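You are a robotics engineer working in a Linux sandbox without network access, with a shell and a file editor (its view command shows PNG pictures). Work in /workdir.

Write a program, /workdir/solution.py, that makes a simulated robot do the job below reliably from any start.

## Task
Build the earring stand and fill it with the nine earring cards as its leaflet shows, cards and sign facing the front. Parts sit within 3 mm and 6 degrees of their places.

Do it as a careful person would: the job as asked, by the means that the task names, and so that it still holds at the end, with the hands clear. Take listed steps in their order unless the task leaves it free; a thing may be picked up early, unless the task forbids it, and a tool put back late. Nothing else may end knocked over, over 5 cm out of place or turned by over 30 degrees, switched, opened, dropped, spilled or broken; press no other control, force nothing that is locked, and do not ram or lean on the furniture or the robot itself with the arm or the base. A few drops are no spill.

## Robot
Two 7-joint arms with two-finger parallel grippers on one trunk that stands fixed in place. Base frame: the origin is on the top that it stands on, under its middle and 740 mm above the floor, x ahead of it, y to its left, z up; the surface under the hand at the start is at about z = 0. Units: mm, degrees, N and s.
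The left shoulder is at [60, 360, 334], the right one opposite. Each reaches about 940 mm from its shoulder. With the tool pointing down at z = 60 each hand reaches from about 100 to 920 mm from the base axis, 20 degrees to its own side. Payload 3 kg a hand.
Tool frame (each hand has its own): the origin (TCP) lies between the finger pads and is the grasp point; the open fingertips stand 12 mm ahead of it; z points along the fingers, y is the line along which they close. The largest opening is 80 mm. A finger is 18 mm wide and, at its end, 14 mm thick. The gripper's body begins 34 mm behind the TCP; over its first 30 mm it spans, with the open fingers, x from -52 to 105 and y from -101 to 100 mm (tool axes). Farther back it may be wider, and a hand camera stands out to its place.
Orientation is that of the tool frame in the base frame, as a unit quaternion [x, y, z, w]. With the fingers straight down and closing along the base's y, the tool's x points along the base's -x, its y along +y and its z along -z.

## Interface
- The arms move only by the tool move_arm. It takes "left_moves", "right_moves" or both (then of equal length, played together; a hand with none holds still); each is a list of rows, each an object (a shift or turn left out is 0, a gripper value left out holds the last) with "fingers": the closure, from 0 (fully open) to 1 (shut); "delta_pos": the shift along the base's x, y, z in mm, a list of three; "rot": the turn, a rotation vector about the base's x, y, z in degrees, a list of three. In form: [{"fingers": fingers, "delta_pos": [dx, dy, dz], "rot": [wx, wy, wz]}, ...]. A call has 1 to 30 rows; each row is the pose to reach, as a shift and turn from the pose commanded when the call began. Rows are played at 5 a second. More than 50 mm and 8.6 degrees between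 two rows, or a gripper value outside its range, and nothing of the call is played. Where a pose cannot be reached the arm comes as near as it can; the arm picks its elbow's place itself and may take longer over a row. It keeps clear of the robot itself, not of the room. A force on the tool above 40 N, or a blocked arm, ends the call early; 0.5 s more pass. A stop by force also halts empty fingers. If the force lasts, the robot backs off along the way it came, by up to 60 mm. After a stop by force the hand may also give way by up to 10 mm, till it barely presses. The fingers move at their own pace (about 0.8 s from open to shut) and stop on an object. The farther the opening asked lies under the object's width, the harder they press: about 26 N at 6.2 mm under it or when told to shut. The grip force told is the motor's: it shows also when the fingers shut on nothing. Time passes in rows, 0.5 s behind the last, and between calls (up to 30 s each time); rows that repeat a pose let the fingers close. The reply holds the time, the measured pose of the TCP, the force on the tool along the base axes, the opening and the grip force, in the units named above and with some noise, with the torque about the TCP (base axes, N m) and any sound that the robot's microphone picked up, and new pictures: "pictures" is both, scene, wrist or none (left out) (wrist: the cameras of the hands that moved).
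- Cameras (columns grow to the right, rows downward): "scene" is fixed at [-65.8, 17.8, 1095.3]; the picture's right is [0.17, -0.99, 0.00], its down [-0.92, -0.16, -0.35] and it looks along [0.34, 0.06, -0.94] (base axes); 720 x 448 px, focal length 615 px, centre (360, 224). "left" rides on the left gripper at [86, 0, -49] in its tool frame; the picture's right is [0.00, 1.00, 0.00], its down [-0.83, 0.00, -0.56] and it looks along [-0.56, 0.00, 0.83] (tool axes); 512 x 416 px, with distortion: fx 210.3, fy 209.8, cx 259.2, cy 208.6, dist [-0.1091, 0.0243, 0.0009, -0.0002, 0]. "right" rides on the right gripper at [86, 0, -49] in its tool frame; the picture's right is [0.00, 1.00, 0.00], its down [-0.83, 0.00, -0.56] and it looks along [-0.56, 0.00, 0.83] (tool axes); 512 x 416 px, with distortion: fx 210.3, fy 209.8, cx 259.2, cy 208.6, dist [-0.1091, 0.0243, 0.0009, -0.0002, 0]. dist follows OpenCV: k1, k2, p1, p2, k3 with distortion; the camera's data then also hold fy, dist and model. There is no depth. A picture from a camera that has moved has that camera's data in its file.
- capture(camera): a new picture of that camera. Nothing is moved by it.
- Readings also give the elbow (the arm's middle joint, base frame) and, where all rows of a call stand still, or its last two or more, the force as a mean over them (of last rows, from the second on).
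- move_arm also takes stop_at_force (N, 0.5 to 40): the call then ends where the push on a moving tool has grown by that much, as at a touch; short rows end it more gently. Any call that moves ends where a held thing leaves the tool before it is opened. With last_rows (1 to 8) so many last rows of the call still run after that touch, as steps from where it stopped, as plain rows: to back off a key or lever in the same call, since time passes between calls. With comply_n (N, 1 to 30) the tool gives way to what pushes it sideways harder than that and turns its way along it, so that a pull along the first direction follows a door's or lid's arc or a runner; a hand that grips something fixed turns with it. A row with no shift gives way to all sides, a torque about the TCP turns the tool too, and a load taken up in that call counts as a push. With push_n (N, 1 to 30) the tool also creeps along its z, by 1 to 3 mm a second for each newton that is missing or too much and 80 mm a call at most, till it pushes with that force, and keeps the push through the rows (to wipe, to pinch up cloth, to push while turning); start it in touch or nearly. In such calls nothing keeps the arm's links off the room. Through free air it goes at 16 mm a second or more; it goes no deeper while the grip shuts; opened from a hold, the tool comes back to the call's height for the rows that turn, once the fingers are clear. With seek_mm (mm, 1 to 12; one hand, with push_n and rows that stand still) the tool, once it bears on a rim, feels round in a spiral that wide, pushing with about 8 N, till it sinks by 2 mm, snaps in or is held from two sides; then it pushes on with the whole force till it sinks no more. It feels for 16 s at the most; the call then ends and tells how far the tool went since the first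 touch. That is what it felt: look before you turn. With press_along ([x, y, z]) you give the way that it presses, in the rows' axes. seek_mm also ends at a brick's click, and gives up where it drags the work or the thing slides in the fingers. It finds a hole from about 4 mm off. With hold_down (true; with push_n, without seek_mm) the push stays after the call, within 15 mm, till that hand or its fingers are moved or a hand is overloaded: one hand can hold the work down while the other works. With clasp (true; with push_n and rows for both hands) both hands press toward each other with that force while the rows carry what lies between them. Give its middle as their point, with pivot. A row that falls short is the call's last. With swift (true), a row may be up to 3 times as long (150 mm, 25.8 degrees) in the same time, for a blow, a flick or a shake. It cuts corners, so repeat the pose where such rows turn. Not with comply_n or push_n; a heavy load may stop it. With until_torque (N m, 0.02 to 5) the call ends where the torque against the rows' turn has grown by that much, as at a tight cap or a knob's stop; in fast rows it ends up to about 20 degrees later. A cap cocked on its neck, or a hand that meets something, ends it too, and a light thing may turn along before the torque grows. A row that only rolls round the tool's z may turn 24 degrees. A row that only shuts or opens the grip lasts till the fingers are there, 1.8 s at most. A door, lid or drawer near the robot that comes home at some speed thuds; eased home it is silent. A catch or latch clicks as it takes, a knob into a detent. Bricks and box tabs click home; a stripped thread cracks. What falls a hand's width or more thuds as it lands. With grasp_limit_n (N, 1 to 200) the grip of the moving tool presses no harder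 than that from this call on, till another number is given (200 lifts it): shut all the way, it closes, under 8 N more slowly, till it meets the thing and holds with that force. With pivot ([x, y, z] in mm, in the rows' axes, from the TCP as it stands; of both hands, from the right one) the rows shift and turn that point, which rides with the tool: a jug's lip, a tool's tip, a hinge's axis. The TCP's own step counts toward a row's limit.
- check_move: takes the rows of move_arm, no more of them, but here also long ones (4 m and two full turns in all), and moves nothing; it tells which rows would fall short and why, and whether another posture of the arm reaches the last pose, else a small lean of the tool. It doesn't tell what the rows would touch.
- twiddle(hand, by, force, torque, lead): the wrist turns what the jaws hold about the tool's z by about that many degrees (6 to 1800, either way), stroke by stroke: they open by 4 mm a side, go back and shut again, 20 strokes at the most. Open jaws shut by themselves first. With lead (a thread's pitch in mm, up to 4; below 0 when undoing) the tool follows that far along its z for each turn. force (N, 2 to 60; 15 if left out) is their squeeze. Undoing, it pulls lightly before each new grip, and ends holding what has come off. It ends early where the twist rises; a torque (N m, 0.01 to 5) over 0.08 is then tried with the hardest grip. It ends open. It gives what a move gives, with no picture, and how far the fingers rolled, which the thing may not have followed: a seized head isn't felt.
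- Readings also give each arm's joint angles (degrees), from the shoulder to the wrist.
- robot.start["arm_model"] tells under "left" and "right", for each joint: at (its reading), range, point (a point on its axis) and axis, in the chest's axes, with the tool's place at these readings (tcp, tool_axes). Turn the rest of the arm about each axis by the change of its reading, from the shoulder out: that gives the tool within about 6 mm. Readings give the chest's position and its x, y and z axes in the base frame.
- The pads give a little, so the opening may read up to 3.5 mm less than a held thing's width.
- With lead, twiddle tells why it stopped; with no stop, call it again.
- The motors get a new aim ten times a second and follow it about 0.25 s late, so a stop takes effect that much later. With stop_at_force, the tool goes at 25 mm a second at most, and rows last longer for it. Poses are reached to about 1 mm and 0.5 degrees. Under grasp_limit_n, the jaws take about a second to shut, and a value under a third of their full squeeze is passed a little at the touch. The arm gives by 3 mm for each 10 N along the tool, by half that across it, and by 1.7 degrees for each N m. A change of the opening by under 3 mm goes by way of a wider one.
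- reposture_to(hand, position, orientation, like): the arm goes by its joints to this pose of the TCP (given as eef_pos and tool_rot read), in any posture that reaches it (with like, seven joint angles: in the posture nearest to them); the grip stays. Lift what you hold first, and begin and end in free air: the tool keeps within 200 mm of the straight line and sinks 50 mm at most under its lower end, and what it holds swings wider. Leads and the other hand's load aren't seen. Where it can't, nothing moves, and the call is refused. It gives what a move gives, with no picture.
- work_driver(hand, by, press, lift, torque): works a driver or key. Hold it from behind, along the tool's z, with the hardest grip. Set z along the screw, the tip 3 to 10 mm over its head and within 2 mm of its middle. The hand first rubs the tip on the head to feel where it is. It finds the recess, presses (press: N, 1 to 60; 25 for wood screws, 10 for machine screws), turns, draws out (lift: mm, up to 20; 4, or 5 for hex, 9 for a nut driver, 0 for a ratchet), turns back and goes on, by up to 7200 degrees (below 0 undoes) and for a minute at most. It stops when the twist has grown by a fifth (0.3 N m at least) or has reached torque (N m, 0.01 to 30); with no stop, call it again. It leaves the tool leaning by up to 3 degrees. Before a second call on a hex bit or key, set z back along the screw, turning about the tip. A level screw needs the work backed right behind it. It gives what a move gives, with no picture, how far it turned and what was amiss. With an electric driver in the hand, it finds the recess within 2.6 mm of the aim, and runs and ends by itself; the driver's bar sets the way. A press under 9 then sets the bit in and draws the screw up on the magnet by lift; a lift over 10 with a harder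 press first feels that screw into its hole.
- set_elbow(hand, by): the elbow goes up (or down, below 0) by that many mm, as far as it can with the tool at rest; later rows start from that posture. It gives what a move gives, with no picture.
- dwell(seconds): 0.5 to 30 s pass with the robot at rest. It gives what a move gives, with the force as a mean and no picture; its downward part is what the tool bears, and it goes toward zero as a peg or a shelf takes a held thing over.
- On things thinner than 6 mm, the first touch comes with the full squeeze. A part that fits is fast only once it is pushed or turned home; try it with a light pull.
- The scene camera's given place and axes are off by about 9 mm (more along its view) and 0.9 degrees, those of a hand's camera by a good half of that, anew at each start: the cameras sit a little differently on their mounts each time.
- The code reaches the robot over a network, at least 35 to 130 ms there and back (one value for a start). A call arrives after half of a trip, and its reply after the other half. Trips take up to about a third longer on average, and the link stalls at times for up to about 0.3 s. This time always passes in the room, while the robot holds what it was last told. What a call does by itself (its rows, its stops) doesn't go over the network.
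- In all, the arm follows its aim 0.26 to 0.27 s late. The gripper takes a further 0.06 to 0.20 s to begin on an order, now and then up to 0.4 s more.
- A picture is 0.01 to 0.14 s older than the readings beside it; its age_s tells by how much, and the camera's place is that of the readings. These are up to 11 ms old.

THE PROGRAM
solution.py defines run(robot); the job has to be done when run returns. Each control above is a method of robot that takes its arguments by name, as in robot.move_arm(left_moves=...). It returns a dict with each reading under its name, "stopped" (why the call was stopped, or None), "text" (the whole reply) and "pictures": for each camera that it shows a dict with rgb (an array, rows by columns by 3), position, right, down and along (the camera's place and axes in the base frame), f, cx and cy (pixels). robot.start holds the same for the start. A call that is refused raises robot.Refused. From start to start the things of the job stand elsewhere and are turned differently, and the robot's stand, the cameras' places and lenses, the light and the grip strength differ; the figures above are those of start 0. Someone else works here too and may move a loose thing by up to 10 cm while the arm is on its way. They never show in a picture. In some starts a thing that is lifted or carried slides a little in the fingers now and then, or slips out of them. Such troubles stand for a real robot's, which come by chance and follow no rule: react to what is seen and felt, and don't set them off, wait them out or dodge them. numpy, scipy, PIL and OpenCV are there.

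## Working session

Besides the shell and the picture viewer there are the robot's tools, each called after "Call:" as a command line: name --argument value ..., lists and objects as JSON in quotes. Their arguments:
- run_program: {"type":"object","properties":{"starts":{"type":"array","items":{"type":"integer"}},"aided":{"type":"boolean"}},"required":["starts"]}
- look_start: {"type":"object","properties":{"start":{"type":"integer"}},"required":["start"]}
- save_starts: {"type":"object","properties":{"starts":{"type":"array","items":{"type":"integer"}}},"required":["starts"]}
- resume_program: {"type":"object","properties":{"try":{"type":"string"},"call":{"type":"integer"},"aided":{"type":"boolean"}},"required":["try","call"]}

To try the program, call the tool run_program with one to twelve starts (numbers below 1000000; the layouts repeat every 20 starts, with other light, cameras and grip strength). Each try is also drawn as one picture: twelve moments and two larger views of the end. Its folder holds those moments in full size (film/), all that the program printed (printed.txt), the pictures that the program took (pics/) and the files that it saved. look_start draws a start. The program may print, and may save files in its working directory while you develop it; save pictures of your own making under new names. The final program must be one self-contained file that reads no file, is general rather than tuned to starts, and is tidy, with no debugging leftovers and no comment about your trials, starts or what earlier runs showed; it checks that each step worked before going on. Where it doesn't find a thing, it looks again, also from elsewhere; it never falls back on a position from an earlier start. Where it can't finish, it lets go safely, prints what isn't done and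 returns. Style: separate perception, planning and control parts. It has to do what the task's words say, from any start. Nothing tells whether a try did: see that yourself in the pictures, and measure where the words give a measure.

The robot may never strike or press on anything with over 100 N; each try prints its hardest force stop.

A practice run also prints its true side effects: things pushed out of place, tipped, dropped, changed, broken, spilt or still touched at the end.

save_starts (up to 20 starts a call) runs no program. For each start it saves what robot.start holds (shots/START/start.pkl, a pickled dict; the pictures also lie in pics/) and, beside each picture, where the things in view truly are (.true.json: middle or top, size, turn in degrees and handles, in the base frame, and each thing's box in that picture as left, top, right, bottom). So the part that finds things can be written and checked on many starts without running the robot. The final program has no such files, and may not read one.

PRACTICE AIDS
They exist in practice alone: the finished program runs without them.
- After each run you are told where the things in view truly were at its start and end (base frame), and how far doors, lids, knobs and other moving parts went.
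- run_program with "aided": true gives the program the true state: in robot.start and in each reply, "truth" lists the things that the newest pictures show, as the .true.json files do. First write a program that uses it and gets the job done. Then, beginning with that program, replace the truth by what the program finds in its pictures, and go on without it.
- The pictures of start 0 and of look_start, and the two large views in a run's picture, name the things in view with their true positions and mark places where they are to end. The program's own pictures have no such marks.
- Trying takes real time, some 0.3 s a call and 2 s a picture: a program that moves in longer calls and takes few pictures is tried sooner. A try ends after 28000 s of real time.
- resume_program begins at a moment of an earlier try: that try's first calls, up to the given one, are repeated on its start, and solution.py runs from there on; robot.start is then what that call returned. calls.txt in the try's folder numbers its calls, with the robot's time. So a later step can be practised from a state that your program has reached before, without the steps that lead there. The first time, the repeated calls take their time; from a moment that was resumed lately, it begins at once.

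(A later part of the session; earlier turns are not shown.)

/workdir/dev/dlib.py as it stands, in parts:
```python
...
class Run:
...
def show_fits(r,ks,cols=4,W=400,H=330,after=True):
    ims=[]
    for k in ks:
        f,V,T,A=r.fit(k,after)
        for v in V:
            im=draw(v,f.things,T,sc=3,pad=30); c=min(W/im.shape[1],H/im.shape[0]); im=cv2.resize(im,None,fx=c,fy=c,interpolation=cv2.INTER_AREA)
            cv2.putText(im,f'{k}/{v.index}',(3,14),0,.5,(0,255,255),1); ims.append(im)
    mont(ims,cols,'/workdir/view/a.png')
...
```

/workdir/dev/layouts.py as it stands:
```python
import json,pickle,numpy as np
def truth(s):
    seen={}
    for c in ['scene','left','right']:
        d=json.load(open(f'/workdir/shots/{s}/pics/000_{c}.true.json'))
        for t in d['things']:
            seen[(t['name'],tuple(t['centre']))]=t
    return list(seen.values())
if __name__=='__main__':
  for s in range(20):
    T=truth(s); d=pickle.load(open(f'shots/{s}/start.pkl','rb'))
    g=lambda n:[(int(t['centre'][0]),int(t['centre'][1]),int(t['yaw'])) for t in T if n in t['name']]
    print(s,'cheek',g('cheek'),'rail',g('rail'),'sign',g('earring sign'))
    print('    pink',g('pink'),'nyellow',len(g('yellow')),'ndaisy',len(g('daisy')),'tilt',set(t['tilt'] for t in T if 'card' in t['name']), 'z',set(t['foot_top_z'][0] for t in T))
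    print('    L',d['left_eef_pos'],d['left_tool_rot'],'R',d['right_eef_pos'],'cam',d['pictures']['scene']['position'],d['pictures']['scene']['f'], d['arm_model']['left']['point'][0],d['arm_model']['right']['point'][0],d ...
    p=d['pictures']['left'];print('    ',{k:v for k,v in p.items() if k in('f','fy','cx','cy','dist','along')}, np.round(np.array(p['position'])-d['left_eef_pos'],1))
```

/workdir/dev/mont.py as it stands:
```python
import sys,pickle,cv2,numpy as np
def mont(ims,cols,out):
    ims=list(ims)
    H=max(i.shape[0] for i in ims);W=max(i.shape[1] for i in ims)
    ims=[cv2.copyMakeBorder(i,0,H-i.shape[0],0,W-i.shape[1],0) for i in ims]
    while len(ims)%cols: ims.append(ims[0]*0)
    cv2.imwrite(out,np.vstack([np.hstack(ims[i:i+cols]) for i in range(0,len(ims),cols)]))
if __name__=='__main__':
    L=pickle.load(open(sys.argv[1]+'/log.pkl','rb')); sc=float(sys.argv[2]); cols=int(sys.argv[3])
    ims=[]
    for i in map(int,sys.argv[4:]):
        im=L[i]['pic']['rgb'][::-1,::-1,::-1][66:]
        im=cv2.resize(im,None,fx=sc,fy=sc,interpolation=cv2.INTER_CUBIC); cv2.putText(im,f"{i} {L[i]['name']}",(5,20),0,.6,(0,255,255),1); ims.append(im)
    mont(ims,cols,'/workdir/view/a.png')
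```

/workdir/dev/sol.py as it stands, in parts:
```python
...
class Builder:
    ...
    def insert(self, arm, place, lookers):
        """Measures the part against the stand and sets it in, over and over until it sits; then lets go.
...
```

```bash
cd /workdir && grep "== inspect" -A30 runs/026_start44/dbg.txt | cut -c1-170; cat dev/src/22_find.py; cat dev/src/10_shapes.py
```

```text
== inspect call 651 t 1225 snap 53
 fit142 base [108, 109] [0.65 -0.92 -0. -0. -0. -0.07] agree 0.89 doubt 0.56
 fit143 hoop card [108, 109] [0. 0. 0. 0. 0. 0.] agree 0.46 doubt 0.91
== left card on the top rail call 663 t 1246 snap 54
NOTE find_fallen hoop card [367.74 -10.58 155.52] call 663 t 1246 snap 55
 fit144 hoop card [110, 111, 112, 113] [0. 0. 0. 0. 0. 0.] agree 0.52 doubt 2.75
 fit145 hoop card [110, 111, 112, 113] [-2.92 -0.59 0.06 -1.92 -0.36 -0.29] agree 0.71 doubt 3.06
 fit146 hoop card [110, 111, 112, 113] [0. 0. 0. 0. 0. 0.] agree 0.51 doubt 2.62
 flips hoop card [110, 111, 112, 113] [0.5 0.58 0. 0. ]
NOTE found hoop card [373.4 -235. 41.8] x [0.09 0.8 -0.59] z [0.99 -0.02 0.13] call 692 t 1293 snap 56
NOTE not seated [-28.8 -223.4 -84.64 38.76 75.47 42.9 ]
TROUBLE in fill the left card on the top rail could not be set in snap 57
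END cpu 146 s, 117 views, 695 calls, t 1300
def on_table(shift_by, turn_by):
    """The spread of a thing that stays flat on the table."""
    return np.array([shift_by, shift_by, 0, 0, 0, turn_by], float)


def best_views(views, points, count=3):
    """Those views that show the points largest."""
    sizes = [view.shows(points, Solids.boxes([])).mean() / length(view.pose[:3, 3] - points.mean(0)) for view in views]
    return [views[k] for k in np.argsort(sizes)[::-1][:count] if sizes[k] > 0]


def mean_under(layer, mask):
    """For each cell the layer's mean under the mask, laid with its middle on that cell."""
    return cv2.filter2D(layer, -1, np.float32(mask / mask.sum()), borderType=cv2.BORDER_CONSTANT)


CLUTTER_HEIGHT = 38.0


class Chart:
    """A stretch of the table as seen from straight above, put together from several views."""
    CELL = 3.0

    def __init__(self, views, low=(60, -1000), high=(820, 1000)):
        self.views = views
        self.grid = np.stack(np.meshgrid(*map(np.arange, low, high, [self.CELL] * 2), [0.0], indexing="ij"), -1)[:, :, 0]

    def layer(self, materials, height, cover=Solids.boxes([]), unseen=0.0):
        """For each cell at that height: how much it looks like one of the materials."""
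        points = (self.grid + height * Z).astype(np.float32)
        coarse = points[2::4, 2::4]
        total, weights = 1e-6 * unseen, 1e-6
        for view in self.views:
            rays = view.pose[:3, 3] - coarse
            shown = view.shows(coarse.reshape(-1, 3), cover).reshape(coarse.shape[:2])
            weight = cv2.resize(shown * unit(rays)[..., 2] ** 4 * 300 / length(rays), points.shape[1::-1])
            tones = view.tones(points)
            total = total + weight * np.max([likeness(tones, material) for material in materials], axis=0)
            weights = weights + weight
        return (total / weights).astype(np.float32)

    def peaks(self, score, yaws, reach, spacing, least):
        """Yields the frames at which a pattern fits, the best first. score(cells) rates the pattern at each cell,
        given the places of the cells round it in the pattern's axes."""
        count = int(reach / self.CELL)
        cells = np.moveaxis(np.mgrid[-count:count + 1, -count:count + 1], 0, -1) * self.CELL
        scores, best = np.zeros((2, *self.grid.shape[:2]))
        for yaw in yaws:
            rating = score(cells @ turn(z=yaw)[:2, :2])
            best[rating > scores] = yaw
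            scores = np.maximum(scores, rating)
        while scores.max() > least:
            cell = np.unravel_index(scores.argmax(), scores.shape)
            frame = shift(*self.grid[cell]) @ turn(z=best[cell])
            yield frame
            scores[(np.abs(carry(inverse(frame), self.grid))[..., :2] < spacing).all(-1)] = 0

    def spots(self, shape, attitude=None, floor=0.0):
        """Yields the poses at which the shape may lie in that attitude, the likeliest first."""
        centred = (shift() if attitude is None else attitude) @ shift(*-shape.middle)
        half = np.abs(carry(centred, shape.corners)).max(0)
        layer = self.layer([shape.material] + ["black"] * (shape is RACK), floor + half[2])
        gap = 3 + 0.5 * half[2]

        def score(cells):
            outside = (np.abs(cells) - half[:2]).max(-1)
            return mean_under(layer, outside < 1) - mean_under(layer, (outside > gap) & (outside < gap + 12))

        for frame in self.peaks(score, range(-90, 90, 4), length(half[:2]) + gap + 15, half[:2] + 12, 0.15):
            yield frame @ shift(z=floor + half[2]) @ centred

    def leaflets(self):
        """White boards that lean back from a straight foot on the table."""
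        white, table = self.layer(["white"], 0), self.layer(["table"], 0)
        half, limit = LEAFLET.high[1] - 12, self.far_edge() - 90

        def score(cells):
            along = np.abs(cells[..., 1]) < half
            board, before = along & (np.abs(cells[..., 0] - 20) < 20), along & (np.abs(cells[..., 0] + 12) < 12)
            return (mean_under(white, board) * (1 - mean_under(table, board)) * (1 - mean_under(white, before))
                    * (mean_under(table, before) > 0.45) * (self.grid[..., 0] < limit))

        return [Thing("leaflet", LEAFLET, frame @ turn(y=LEAFLET_LEAN))
                for frame in self.peaks(score, range(-24, 25, 2), half + 20, (200, 2 * half), 0.4)]

    def clutter(self, known):
        """Low boxes over the small things on the table that are none of the known ones."""
        table = self.layer(["table"], CLUTTER_HEIGHT / 2, known.grown(14), unseen=1.0)
        _, _, blobs, _ = cv2.connectedComponentsWithStats(cv2.medianBlur(np.uint8(table < 0.3), 3))
        corners = [(self.grid[i, j], self.grid[i + rows - 1, j + columns - 1])
                   for j, i, columns, rows, area in blobs[1:] if area > 12 and max(rows, columns) < 60]
        return Solids.boxes([(a[0] - 4, b[0] + 4, a[1] - 4, b[1] + 4, 0, CLUTTER_HEIGHT) for a, b in corners
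                             if known.distances([(a + b) / 2]).min() > 30])

    def far_edge(self):
        """How far ahead the table reaches."""
        table = cv2.medianBlur(np.uint8(self.layer(["table"], 0) > 0.4), 7)
        return np.percentile((table * self.grid[..., 0]).max(0)[table.any(0)], 92)


def base_at(pose):
    return [Thing("base", BASE, pose)]


def holder_at(pose):
    block = Thing("parts block", HOLDER, pose)
    return ([block] + [Thing("cheek", CHEEK, pose @ shift(-24, 22 * side, 6), block) for side in SIDES]
            + [Thing("post", POST, pose @ shift(76, 22 * side, 6), block) for side in SIDES])


def rack_at(pose, views):
    """The card block and its cards, each of the kind that its colour tells."""
    group = [Thing("card block", RACK, pose)]
    for row, column in itertools.product((-1, 0, 1), repeat=2):
        slot = pose @ shift(45 * row, CARD_PITCH * column, 5)
        group.append(Thing("card", CARDS["hoop"], slot @ CARD_AT_REST, group[0]))
    for card in group[1:]:
        points = carry(card.pose, card.shape.inner)
        cover = solids_of(other for other in group if other is not card)
        votes = dict.fromkeys(CARDS, 0.0)
        for view in views:
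            tones = view.tones(points[view.shows(points, cover)])
            facing = abs(dot(unit(view.pose[:3, 3] - card.middle), card.pose[:3, 0]))
            for kind, shape in CARDS.items():
                votes[kind] += facing ** 2 * likeness(tones, shape.material).sum()
        kind = max(votes, key=votes.get)
        card.name, card.shape = f"{kind} card", CARDS[kind]
    return group


def overlaps(thing, things):
    others = solids_of(other for other in things if other is not thing)
    return thing.shape.solids.at(thing.pose).gaps(others, 1).min() < -4


def find(build, spots, views, things, yaws=(0,), most=6):
    """Builds a group of things at each spot in turn. Returns the first that the pictures bear out, or []."""
    for spot in itertools.islice(spots, most):
        results = []
        for yaw in yaws:
            frame = shift(*spot[:2, 3]) @ turn(z=heading(spot))
            group = build(spun(spot, yaw))
            near = best_views(views, carry(group[0].pose, group[0].shape.inner))
            if near:
                results.append((locate(Freedom(group, frame, on_table(8, 5)), near, things + group, widenings=(1, 1)), group))
        agreed, group = max(results, key=lambda result: result[0], default=(0, []))
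        if agreed > FOUND and not overlaps(group[0], things):
            return group
    return []


def calibrate(base, views, mounts):
    """Finds how the cameras sit on the hands, and where the base is, from views of the base."""
    agreeing = []
    for view in best_views(views, carry(base.pose, BASE.inner), len(views)):
        seen = replace(base)
        freedom = Freedom([seen], seen.pose, (9, 9, 7, 0.4, 0.4, 1.5))
        if locate(freedom, [view], []) > 0.6 and freedom.doubt() < 6:
            view.slack = view.slack @ inverse(view.pose) @ base.pose @ inverse(seen.pose) @ view.pose
            agreeing.append(view)
        else:
            view.slack = shift()
    refine([Freedom([base], base.pose, on_table(20, 5))], agreeing, [], mounts=mounts)
    settle_flip(base, agreeing, [])


def traces(chart, material, things, fixed):
    """A function that rates rows of points from -1 to 1: whether all the chart's views show the material there,
    with no known thing to account for it."""
    known = Solids.join([solids_of(things), fixed])
    alike = Solids.join([solids_of(thing for thing in things if thing.shape.material == material).grown(3), fixed])
    cells, layers = chart.grid.reshape(-1, 3) + 0.1 * Z, []
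    for view in chart.views:
        own = likeness(view.tones(chart.grid), material)
        free, unlike = (view.shows(cells, cover).reshape(own.shape) for cover in (known, alike))
        layers.append((view.pose[:3, 3], np.float32(own * unlike * (0.6 + 0.4 * free) - (1 - own) * free)))

    def seen_from(eye, layer, points):
        shadows = eye + (points - eye) * eye[2] / np.maximum(eye[2] - points[..., 2:], 1)
        return cv2.remap(layer, np.float32((shadows - cells[0])[..., 1::-1] / chart.CELL), None, cv2.INTER_LINEAR)

    return lambda points: np.mean([seen_from(eye, layer, points) for eye, layer in layers], axis=0)


def likely_poses(part, chart, things, fixed, climbers=40, trials=60):
    """Yields poses at which a part may have come to rest, the likeliest first. They are drawn at random round
    the points with the most traces, and bettered in ever smaller steps."""
    rating, random = traces(chart, part.shape.material, things, fixed), np.random.default_rng(0)
    known, inner = Solids.join([solids_of(things), fixed]), part.shape.inner[:48] - part.shape.middle
    middles = random.choice(chart.grid.reshape(-1, 3), 30000) + random.exponential(30, (30000, 1)) * Z
    middles = random.choice(middles[np.argsort(-rating(middles[None])[0])[:100]], (climbers, trials))
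    turns = Rotation.from_quat(random.normal(size=(climbers * trials, 4)))
    for step in np.geomspace(18, 1.5, 16):
        points = inner @ turns.as_matrix().transpose(0, 2, 1) + middles.reshape(-1, 1, 3)
        buried = known.distances(points[:, :8].reshape(-1, 3)).min(1).reshape(-1, 8) <= 0
        score = (rating(points).mean(1) - 0.3 * buried.mean(1)).reshape(climbers, trials)
        best = (np.arange(climbers) * trials + score.argmax(1))[np.argsort(-score.max(1))]
        noise = random.normal(0, step, (climbers, trials, 6)) * np.linspace(0, 1.3, trials)[:, None]
        middles = middles.reshape(-1, 1, 3)[best] + noise[..., :3] / 2
        turns = Rotation.from_rotvec(noise[..., 3:].reshape(-1, 3), degrees=True) * turns[np.repeat(best, trials)]
    for middle, rotation in zip(middles[:, 0], turns[::trials].as_matrix()):
        yield pose_of(middle, rotation) @ shift(*-part.shape.middle)


ANYHOW = (2, 2, 2, 3, 3, 3)


def locate_freely(part, poses, views, things, most=10):
    """Fits the part at each of the poses that differ, keeps the best fit and tells whether that is good."""
    results, tried = [(FOUND, part.pose)], []
    for pose in poses:
        part.pose = pose
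        if len(tried) < most and all(length(part.corners - other).max() > 15 for other in tried):
            tried += [carry(pose @ flip, part.shape.corners) for flip in (shift(), *part.shape.flips)]
            agreed = locate(Freedom([part], shift(*part.middle), ANYHOW), views, things, widenings=(0, 1, 2))
            results.append((agreed, part.pose))
            if agreed > 0.85:
                break
    agreed, part.pose = max(results, key=lambda result: result[0])
    return agreed > FOUND
# ======================================================================================================
# Shapes. A part's origin is the middle of its foot; on the finished stand its x points to the back.
# ======================================================================================================

@dataclass
class Edges:
    """Points on convex edges, each with the edge's direction and the normals and widths of its two faces."""
    point: np.ndarray
    along: np.ndarray
    normals: np.ndarray
    widths: np.ndarray


def box_edges(span, sign):
    """The edges of a box (sign 1), or of a hollow (sign -1) that opens in any of its faces."""
    span, axes = np.reshape(span, (3, 2)).astype(float), np.eye(3)
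    size = span[:, 1] - span[:, 0]
    for k, end_i, end_j in itertools.product(range(3), (0, 1), (0, 1)):
        i, j = (k + 1) % 3, (k + 2) % 3
        first, second = axes[i] * (2 * end_i - 1), axes[j] * (2 * end_j - 1)
        faces = ([((first, second), (size[j], size[i]))] if sign > 0 else
                 [((first, -second), (6.0, size[i])), ((-first, second), (size[j], 6.0))])
        count = int(2.2 * np.sqrt(max(size[k] - 4, 0)))
        for place in span[k, 0] + 1.5 + (size[k] - 3) * (np.arange(count) + 0.5) / max(count, 1):
            point = axes[k] * place + axes[i] * span[i, end_i] + axes[j] * span[j, end_j]
            yield from ((point, axes[k], normals, widths) for normals, widths in faces)


def radial(degrees):
    return turn(z=degrees)[:3, 0]


def hole_edges(middle, radius):
    for angle in range(0, 360, 24):
        yield middle + radius * radial(angle), radial(angle + 90), (Z, -radial(angle)), (6.0, 12.0)


def rod_edges(radius, height):
    for angle in range(0, 360, 15):
        out = radial(angle)
        for z in np.linspace(3, height - 3, 30):
            yield radius * out + z * Z, Z, (radial(angle - 7.5), radial(angle + 7.5)), (45.0, 45.0)
        for z, normal in ((0.0, -Z), (height, Z)):
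            yield (radius - 0.7) * out + z * Z, radial(angle + 90), (normal, out), (2 * radius, height)


@dataclass
class Marking:
    """Points on one face (holes, earrings, lettering) that differ in colour from the plain points near them."""
    normal: np.ndarray
    points: np.ndarray
    plain: np.ndarray


HALF_TURNS = ((180, 0, 0), (0, 180, 0), (0, 0, 180))


class Shape:
    """A kind of thing: boxes, less hollows, of one material. Its flips are the turns about its middle
    that leave its outline as it is, so that only its markings tell them apart. Its trim has other colours."""

    def __init__(self, material, boxes, hollows=(), edges=(), markings=(), flips=(), trim=()):
        self.material, self.markings = material, markings
        self.core, self.hollows, self.trim = map(Solids.boxes, (boxes, hollows, trim))
        self.solids = Solids.join([self.core, self.trim])
        spans = np.reshape(boxes, (-1, 3, 2))
        self.low, self.high = spans[..., 0].min(0), spans[..., 1].max(0)
        self.middle, self.size = (self.low + self.high) / 2, self.high - self.low
        self.corners = lattice(*zip(self.low, self.high))
        self.flips = [turn_about(self.middle, *flip) for flip in flips]
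        rows = [row for span in boxes for row in box_edges(span, 1)]
        rows += [row for span in hollows for row in box_edges(span, -1)]
        self.edges = Edges(*map(np.array, zip(*self.convex(rows), *edges)))
        inner = np.random.default_rng(0).uniform(0.1, 0.9, (200, 3)) * (self.high - self.low) + self.low
        self.inner = inner[self.holds(inner) & (self.trim.distances(inner) > 2).all(1)][:100]

    def holds(self, points):
        return ((self.core.distances(points) <= 0).any(1)) & ~(self.hollows.distances(points) <= 0).any(1)

    def convex(self, rows):
        point, _, normals, _ = map(np.array, zip(*rows))
        full = [self.holds(point + 0.1 * (a * normals[:, 0] + b * normals[:, 1])) for a in (-1, 1) for b in (-1, 1)]
        return itertools.compress(rows, full[0] & ~np.any(full[1:], axis=0))


def rod_shape(material, radius, height):
    shape = Shape(material, [(-radius, radius, -radius, radius, 0, height)])
    shape.edges = Edges(*map(np.array, zip(*rod_edges(radius, height))))
    shape.core = Solids.boxes([])
    return shape


def card_shape(material):
    front = Marking(-X, lattice([-2], both_ways(7, 9.5, 13.5, 16), (22, 24, 26)), lattice([-1], both_ways(6, 20), (13, 53)))
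    return Shape(material, [(-0.75, 0.75, -25, 25, 0, 66)], markings=[front], flips=HALF_TURNS, trim=[(-4.5, 0, -20, 20, 19, 49)])


STEPS = ((-47, 52), (0, 86), (47, 120))
CARD_PITCH = 59
CARD_AT_REST = shift(0.4) @ turn(y=-4.5)

BASE = Shape("walnut", [(-85, 85, -115, 115, 0, 26)],
             [(-59.2, 42.2, 97 * side - 3.45, 97 * side + 3.45, 6, 26) for side in SIDES],
             [row for side in SIDES for row in hole_edges((70, 60 * side, 26), 6.3)],
             [Marking(Z, lattice((68, 72), both_ways(60), [26]), lattice([70], both_ways(45, 75), [26])),
              Marking(Z, lattice((-54, -48), both_ways(97), [26]), lattice([-51], both_ways(87, 107), [26]))],
             flips=[(0, 0, 180)])
CHEEK = Shape("birch", [(-50, 50, -3, 3, 0, 20), (-63.5, -24.7, -3, 3, 20, 52), (-24.7, 22.3, -3, 3, 20, 86),
                        (22.3, 63.5, -3, 3, 20, 120)], [(x - 9.5, x + 9.5, -3, 3, z - 8, z) for x, z in STEPS])
RAIL = Shape("walnut", [(-9, 9, -112, 112, 0, 19)],
             [(-9, 9, 97 * side - 3.75, 97 * side + 3.75, 0, 5) for side in SIDES]
             + [(-2.7, 2.7, CARD_PITCH * k - 27, CARD_PITCH * k + 27, 9, 19) for k in (-1, 0, 1)],
             markings=[Marking(Z, lattice([0], both_ways(0, 15, 44, 59, 74), [18.5]),
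                               lattice(both_ways(6), both_ways(0, 30, 59, 100), [19])),
                       Marking(-Z, lattice(both_ways(0, 4), both_ways(97), [1]), lattice([0], both_ways(87, 107), [0]))],
             flips=[(0, roll, 0) for roll in (90, 180, 270)])
POST = rod_shape("birch", 6, 212)
SIGN = Shape("birch", [(-11, 11, -80, 80, 0, 36)],
             markings=[Marking(-X, lattice([-11], range(-66, 67, 12), (9, 27)), lattice([-11], both_ways(77), (2, 10, 18, 26, 34))),
                       Marking(-Z, lattice(both_ways(2), both_ways(58, 62), [0]), lattice([0], both_ways(20, 40), [0]))],
             flips=HALF_TURNS, trim=[(-11.1, -11, -74, 74, 3, 33)])
CARDS = {"hoop": card_shape("black"), "drop": card_shape("kraft"), "daisy": card_shape("white")}
HOLDER = Shape("grey", [(-95, 95, -40, 40, 0, 26)])
RACK = Shape("grey", [(-61.5, 61.5, -94.3, 94.3, 0, 17)])
LEAFLET = Shape("white", [(-2, 150, -227, 227, 0, 315)])
LEAFLET_LEAN = 28

HAND = Solids.boxes([(-20, 20, -95, 95, -45, -35), (-24, 24, -102, 102, -82, -45), (-33, 33, -102, 102, -125, -82),
                     (-53, -20, -19, 19, -82, -45)])
CAMERA = Solids.boxes([(72, 111, -22, 22, -84, -46), (25, 80, -12, 12, -101, -68)])
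FINGERTIP = 12.0
WIDEST = 80.0


def fixtures(wall):
    """The table, the camera's mast, the wall ahead, and the bounds that the arms keep to on the right and behind."""
    return Solids.boxes([(-500, 1500, -2000, 2000, -100, 0), (-80, 55, -55, 55, 0, 1200), (wall, 1500, -2000, 2000, 0, 2000),
                         (-500, 1500, -1500, -835, 0, 2000), (-1500, -330, -2000, 2000, 0, 2000)])


def finger_solids(opening, tip=FINGERTIP):
    spans = ((0, 14, -7, tip), (6, 21, -15, -7), (12, 27, -36, -15))
    return Solids.boxes([(-10, 10, side * (opening / 2 + inner), side * (opening / 2 + outer), back, front)
                         for side in SIDES for inner, outer, back, front in spans])


def hand_solids(opening, tip=FINGERTIP):
    return Solids.join([HAND, CAMERA, finger_solids(opening, tip)])


@dataclass(eq=False)
class Thing:
    """Something in the room. `carrier` is the block or the base that it stands in, and moves with."""
    name: str
    shape: Shape
    pose: np.ndarray
    carrier: "Thing" = None

    @property
    def middle(self):
        return carry(self.pose, self.shape.middle)

    @property
    def corners(self):
        return carry(self.pose, self.shape.corners)


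def solids_of(things):
    return Solids.join(thing.shape.solids.at(thing.pose) for thing in things)
```

```bash
cd /workdir && dev/py - <<'E'
import sys; sys.path.insert(0,'dev')
from dlib import *
r=Run('26_44')
show_fits(r,[143,144,145],cols=4,W=360,H=300)
E
```

```text
(no output)
```

View /workdir/view/a.png

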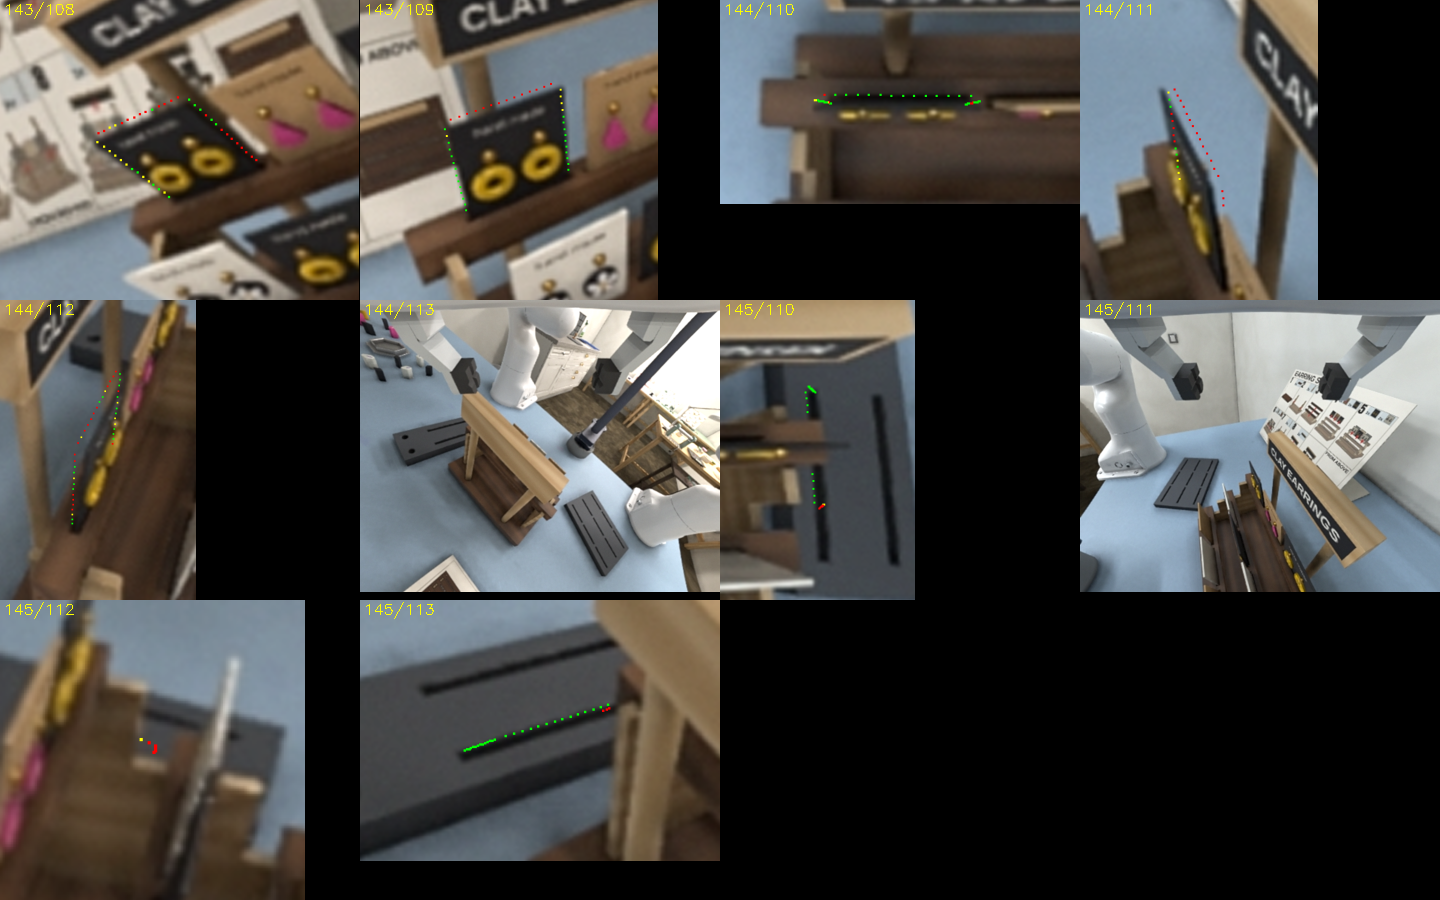

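```bash
cd /workdir && cat dev/src/40_control.py dev/src/33_places.py
```

```text
# ======================================================================================================
# Control
# ======================================================================================================

TOUCHED, LOST, SHORT = "as much as was asked", "left the tool", "out of reach"


def rows_to(start, goal, pace):
    """The rows of a straight move by `pace` mm a row, and two more in which the tool settles."""
    step = np.r_[goal[:3, 3] - start[:3, 3], six_of(goal @ inverse(start))[3:]]
    count = int(np.clip(np.ceil(max(length(step[:3]) / pace, length(step[3:]) / 3)), 1, 28))
    return [{"delta_pos": (step[:3] * share).tolist(), "rot": (step[3:] * share).tolist()}
            for share in np.minimum(np.arange(1, count + 3) / count, 1)]


class Driver:
    """Moves the arms, takes pictures and keeps the scene in step with the readings."""

    def __init__(self, robot):
        self.robot = robot
        start = robot.start
        arms = {hand: Arm(hand, Chain(start["arm_model"][hand], start["chest position"])) for hand in HANDS}
        self.scene = Scene(arms)
        self.read(start)
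        for arm in arms.values():
            arm.aim = arm.tool

    def read(self, reply):
        """Takes the readings over, and notices a load that is gone."""
        for hand, arm in self.scene.arms.items():
            arm.tool = pose_of(reply[hand + "_eef_pos"], Rotation.from_quat(reply[hand + "_tool_rot"]).as_matrix())
            arm.joints = np.array(reply[hand + "_joint angles"], float)
            arm.opening = reply[hand + "_width"]
            arm.force = np.array(reply.get(hand + "_mean force", reply[hand + "_wrist_force"]))
        if arm := self.scene.loaded_arm():
            part = arm.load
            part.pose = arm.tool @ arm.grip
            if arm.opening < 0.4 * part.shape.size.min():
                arm.load, part.pose = None, shift(z=-part.corners[:, 2].min()) @ part.pose
                raise Trouble(f"the {part.name} slipped out of the fingers")

    def hindrance(self, reply, arm, goal):
        """Reads the reply to a move. Returns what stopped the move or cut it short, or None."""
        hindrance = reply["stopped"] or (SHORT if SHORT in reply["text"] else None)
        try:
            self.read(reply)
        finally:
            arm.aim = arm.tool if hindrance else goal
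        if hindrance and LOST in hindrance:
            self.rest(1.0)
        return hindrance

    def play(self, arm, rows, goal, **options):
        return self.hindrance(self.robot.move_arm(**{arm.hand + "_moves": rows}, **options), arm, goal)

    def turn_joints(self, arm, joints):
        tool = arm.chain.tools(joints)[0]
        reply = self.robot.reposture_to(hand=arm.hand, position=tool[:3, 3].tolist(), like=joints.tolist(),
                                        orientation=Rotation.from_matrix(tool[:3, :3]).as_quat().tolist())
        return self.hindrance(reply, arm, tool)

    def rest(self, seconds=0.5):
        self.read(self.robot.dwell(seconds=seconds))

    def look(self, arm):
        return self.view_in(self.robot.capture(camera=arm.hand), arm)

    def view_in(self, reply, arm):
        picture = reply["pictures"][arm.hand]
        axes = Rotation.from_matrix(np.transpose([picture[key] for key in ("right", "down", "along")])).as_matrix()
        tool = pose_of(arm.tool[:3, 3], axes @ GIVEN_MOUNT[:3, :3].T)
        own = Solids.join([HAND, finger_solids(arm.opening)]).at(tool)
        cover = Solids.join([own, Solids.balls(arm.chain.foot()), self.scene.partner(arm).solids()])
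        return View(picture, tool, arm.mount, cover, table_colour_in(self.robot.start["pictures"][arm.hand]))

    def reposture(self, arm, joints):
        """Turns the joints evenly to a posture, or glides there if it is near. Tells whether the arm got there.
        An arm that meets something goes back."""
        start, tool = arm.joints, arm.chain.tools(joints)[0]
        try:
            hindrance = self.turn_joints(arm, joints)
        except self.robot.Refused:
            return np.abs(joints - start).max() < 20 and not self.play(arm, rows_to(arm.aim, tool, 8), tool)
        if hindrance and LOST not in hindrance:
            with contextlib.suppress(self.robot.Refused):
                self.turn_joints(arm, start)
            raise Trouble(f"the {arm.hand} arm was stopped on its way")
        return not hindrance and arm.chain.are_alike(arm.joints, joints)

    def travel(self, arm, goal):
        """Takes the arm to a posture through free air. Tells whether it got there."""
        barred = []
        while len(barred) < 4:
            route = Router(self.scene, arm, goal, barred).route()
            if route is None:
                break
            legs = itertools.pairwise([arm.joints, *route])
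            missed = next((leg for leg in legs if not self.reposture(arm, leg[1])), None)
            if missed is None:
                return True
            barred.append(missed)
        return False

    def go(self, arm, goal):
        if not self.travel(arm, goal):
            raise Trouble(f"the {arm.hand} arm finds no way")

    def glide(self, arm, goal, pace=6.0, guard=None):
        """Moves the tool straight to a pose, by `pace` mm a row. Tells whether a push of `guard` N stopped it."""
        start = arm.aim
        hindrance = self.play(arm, rows_to(start, goal, pace), goal, **({"stop_at_force": guard} if guard else {}))
        if hindrance and TOUCHED in hindrance:
            way = unit((goal - start)[:3, 3])
            arm.aim = pose_of(start[:3, 3] + way * dot(way, (arm.tool - start)[:3, 3]), arm.tool[:3, :3])
            return True
        if hindrance and LOST in hindrance:
            return self.glide(arm, goal, pace, guard)
        if hindrance or max(apart(arm.tool, goal)) > 6:
            raise Trouble(f"the {arm.hand} hand did not get through")
        return False

    def feel_slope(self, arm):
        """Presses the load lightly onto what it has met. Returns the way in which that pushes it aside, if any."""
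        start = arm.aim
        for down in (1.2, 2.4):
            self.glide(arm, shift(z=-down) @ start, 0.6)
            self.rest()
            if arm.force[2] > 2:
                break
        push = arm.force * (1, 1, 0)
        self.glide(arm, shift(z=0.5) @ start)
        return unit(push) * (length(push) > 0.5)

    def set_fingers(self, arm, opening):
        for _ in range(2):
            if abs(opening - arm.opening) < 1 or not self.play(arm, [{"fingers": 1 - opening / WIDEST}] * 2, arm.aim):
                return

    def grip(self, arm, part, grasp):
        """Shuts the fingers on the part, which they bring to their middle, and checks its width."""
        off = six_of(inverse(gripping_pose(part, grasp)) @ arm.tool) * (1, 0, 1, 0, 1, 0)
        self.set_fingers(arm, 0)
        if not max(grasp.width - 3.5, 0.4 * grasp.width) < arm.opening < grasp.width + 2.5:
            self.set_fingers(arm, grasp.opening)
            raise Trouble(f"the fingers missed the {part.name}")
        self.scene.partner(arm).load = part.carrier = None
        arm.load, arm.grasp, arm.grip = part, grasp, inverse(grasp.pose @ motion(off))

    def release(self, arm, part):
        """Opens the fingers, well clear of the part if there is room for that."""
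        obstacles = self.scene.obstacles(arm, [part])
        openings = np.minimum(arm.grasp.width + np.array([40, 26, RELEASE]), WIDEST).tolist()
        roomy = (opening for opening in openings if hand_room(finger_solids(opening), [arm.tool], obstacles)[0] > 4)
        arm.load = None
        self.set_fingers(arm, next(roomy, openings[-1]))

    def park(self, arm):
        return arm.chain.are_alike(arm.joints, PARKED) or self.travel(arm, PARKED)

    def make_way_for(self, arm):
        """Parks the other arm. This one steps aside for it if need be."""
        partner = self.scene.partner(arm)
        if not (self.park(partner) or self.park(arm) and self.park(partner)):
            raise Trouble(f"the {partner.hand} arm finds no way aside")

    def aim_camera(self, arm, sights, subjects=(), partner_postures=None):
        """Takes the hand's camera to where it comes near one of the wishes. Tells whether it got there."""
        options = heapq.merge(*(viewpoints(self.scene, arm, sight, subjects, partner_postures) for sight in sights), key=cost_of)
        return any(self.travel(arm, joints) for _, joints in itertools.islice(options, 5))

    def clear_look(self, arm):
        """A picture from where the hand is, once it is at rest, with empty fingers wide open if there is room."""
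        roomy = hand_room(finger_solids(WIDEST), [arm.tool], self.scene.obstacles(arm))[0] > 5
        if roomy and not arm.load and arm.opening < WIDEST - 2:
            self.set_fingers(arm, WIDEST)
        else:
            self.rest()
        return self.look(arm)
HOVER = 20.0
LEAFLET_ROWS = (("hoop", "drop", "hoop"), ("daisy", "hoop", "daisy"), ("drop", "daisy", "drop"))
# From the top row down: how far the cards lean forward in the slot and above it, so that the hand misses the rows behind.
CARD_LEANS = ((2.0, 0.0), (4.0, -3.0), (7.0, 7.0))
SIGN_HEIGHT = 198.0


@dataclass(eq=False)
class Place:
    """A place for a part: for which shape, its pose in the base's frame, and the places that bear it."""
    name: str
    shape: Shape
    base: Thing
    local: np.ndarray
    bearers: tuple = ()
    leans: tuple = (0.0, 0.0)
    part: Thing = None

    @property
    def hover(self):
        return HANDLING[self.shape].depth + HOVER

    def turn_of(self, part):
        """Of the turns that leave the part the same, the one that brings it nearest to the place's pose."""
        turns = [turn(z=yaw) for yaw in HANDLING[self.shape].yaws]
        return min(turns, key=lambda turned: apart(part.pose @ turned, self.base.pose @ self.local)[1])

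    def seat(self):
        """Where the part's foot belongs, given how its bearers sit."""
        pose = self.base.pose @ self.local
        if self.bearers:
            tops = [carry(bearer.part.pose - self.base.pose @ bearer.local, bearer.shape.high * Z) for bearer in self.bearers]
            pose[:2, 3] += np.mean(tops, axis=0)[:2]
        return pose

    def at_rest(self):
        return self.seat() @ CARD_AT_REST if self.shape in CARDS.values() else self.seat()

    def holds(self, part):
        """Whether the part stands here the right way round, with its whole foot on the seat."""
        off = inverse(self.seat()) @ part.pose @ self.turn_of(part)
        return (length(off[:2, 3]) < 3 and np.abs(carry(off, self.shape.corners[::2])[:, 2]).max() < 2.5
                and off[0, 0] > 0.95 and off[2, 2] > 0.985)

    def height_of(self, part):
        return (inverse(self.seat()) @ part.pose)[2, 3]

    def above(self, height):
        """The part's pose on its way down, at a height above the seat."""
        return self.seat() @ turn(y=-np.interp(height, (0, self.hover), self.leans)) @ shift(z=height)

    def way_in(self):
        """The part's poses from just above the first touch to a little under its seat.
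        A card goes in with one corner first, and that corner is led to the slot's end."""
        depth = HANDLING[self.shape].depth
        if self.shape not in CARDS.values():
            return [self.above(depth + 4), self.above(-1.5)]
        tipped = turn_about(self.shape.low * Y, x=6)
        return [self.above(depth + 4) @ shift(y=3) @ tipped, self.above(depth - 3.5) @ shift(y=3) @ tipped,
                self.above(depth - 3.5) @ shift(y=-1.2) @ tipped, self.above(depth - 4) @ shift(y=-0.8), self.above(-1.5)]

    def sights(self, farther, swing):
        """Wishes for a picture of the place with the part's foot over it, from either side."""
        azimuth, dip, distance = HANDLING[self.shape].sight
        foot = self.shape.corners[::2] * 0.85
        points = np.concatenate([carry(self.above(height), foot) for height in (self.hover - HOVER + 3, self.hover + 15)])
        return [Sight(points, heading(self.base.pose) + side * azimuth, dip, distance * farther, swing) for side in SIDES]


def leaflet_steps(base):
    """The places that each of the leaflet's steps fills."""
    words = {1: "left", 0: "middle", -1: "right"}
    cheeks = [Place(f"{words[side]} cheek", CHEEK, base, shift(-8.3, 97 * side, 6)) for side in SIDES]
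    rails = [Place(f"{level} rail", RAIL, base, shift(x - 8.2, 0, z - 7), tuple(cheeks))
             for level, (x, z) in zip(("bottom", "middle", "top"), STEPS)]
    rows = [[Place(f"{words[side]} card on the {rail.name}", CARDS[kind], base,
                   rail.local @ shift(0, CARD_PITCH * side, 9), (rail,), leans) for side, kind in zip(words, kinds)]
            for rail, kinds, leans in zip(rails[::-1], LEAFLET_ROWS, CARD_LEANS)]
    posts = [Place(f"{words[side]} post", POST, base, shift(70, 60 * side, 6)) for side in SIDES]
    return [cheeks, rails, *rows, posts, [Place("sign", SIGN, base, shift(70, 0, SIGN_HEIGHT), tuple(posts))]]
```

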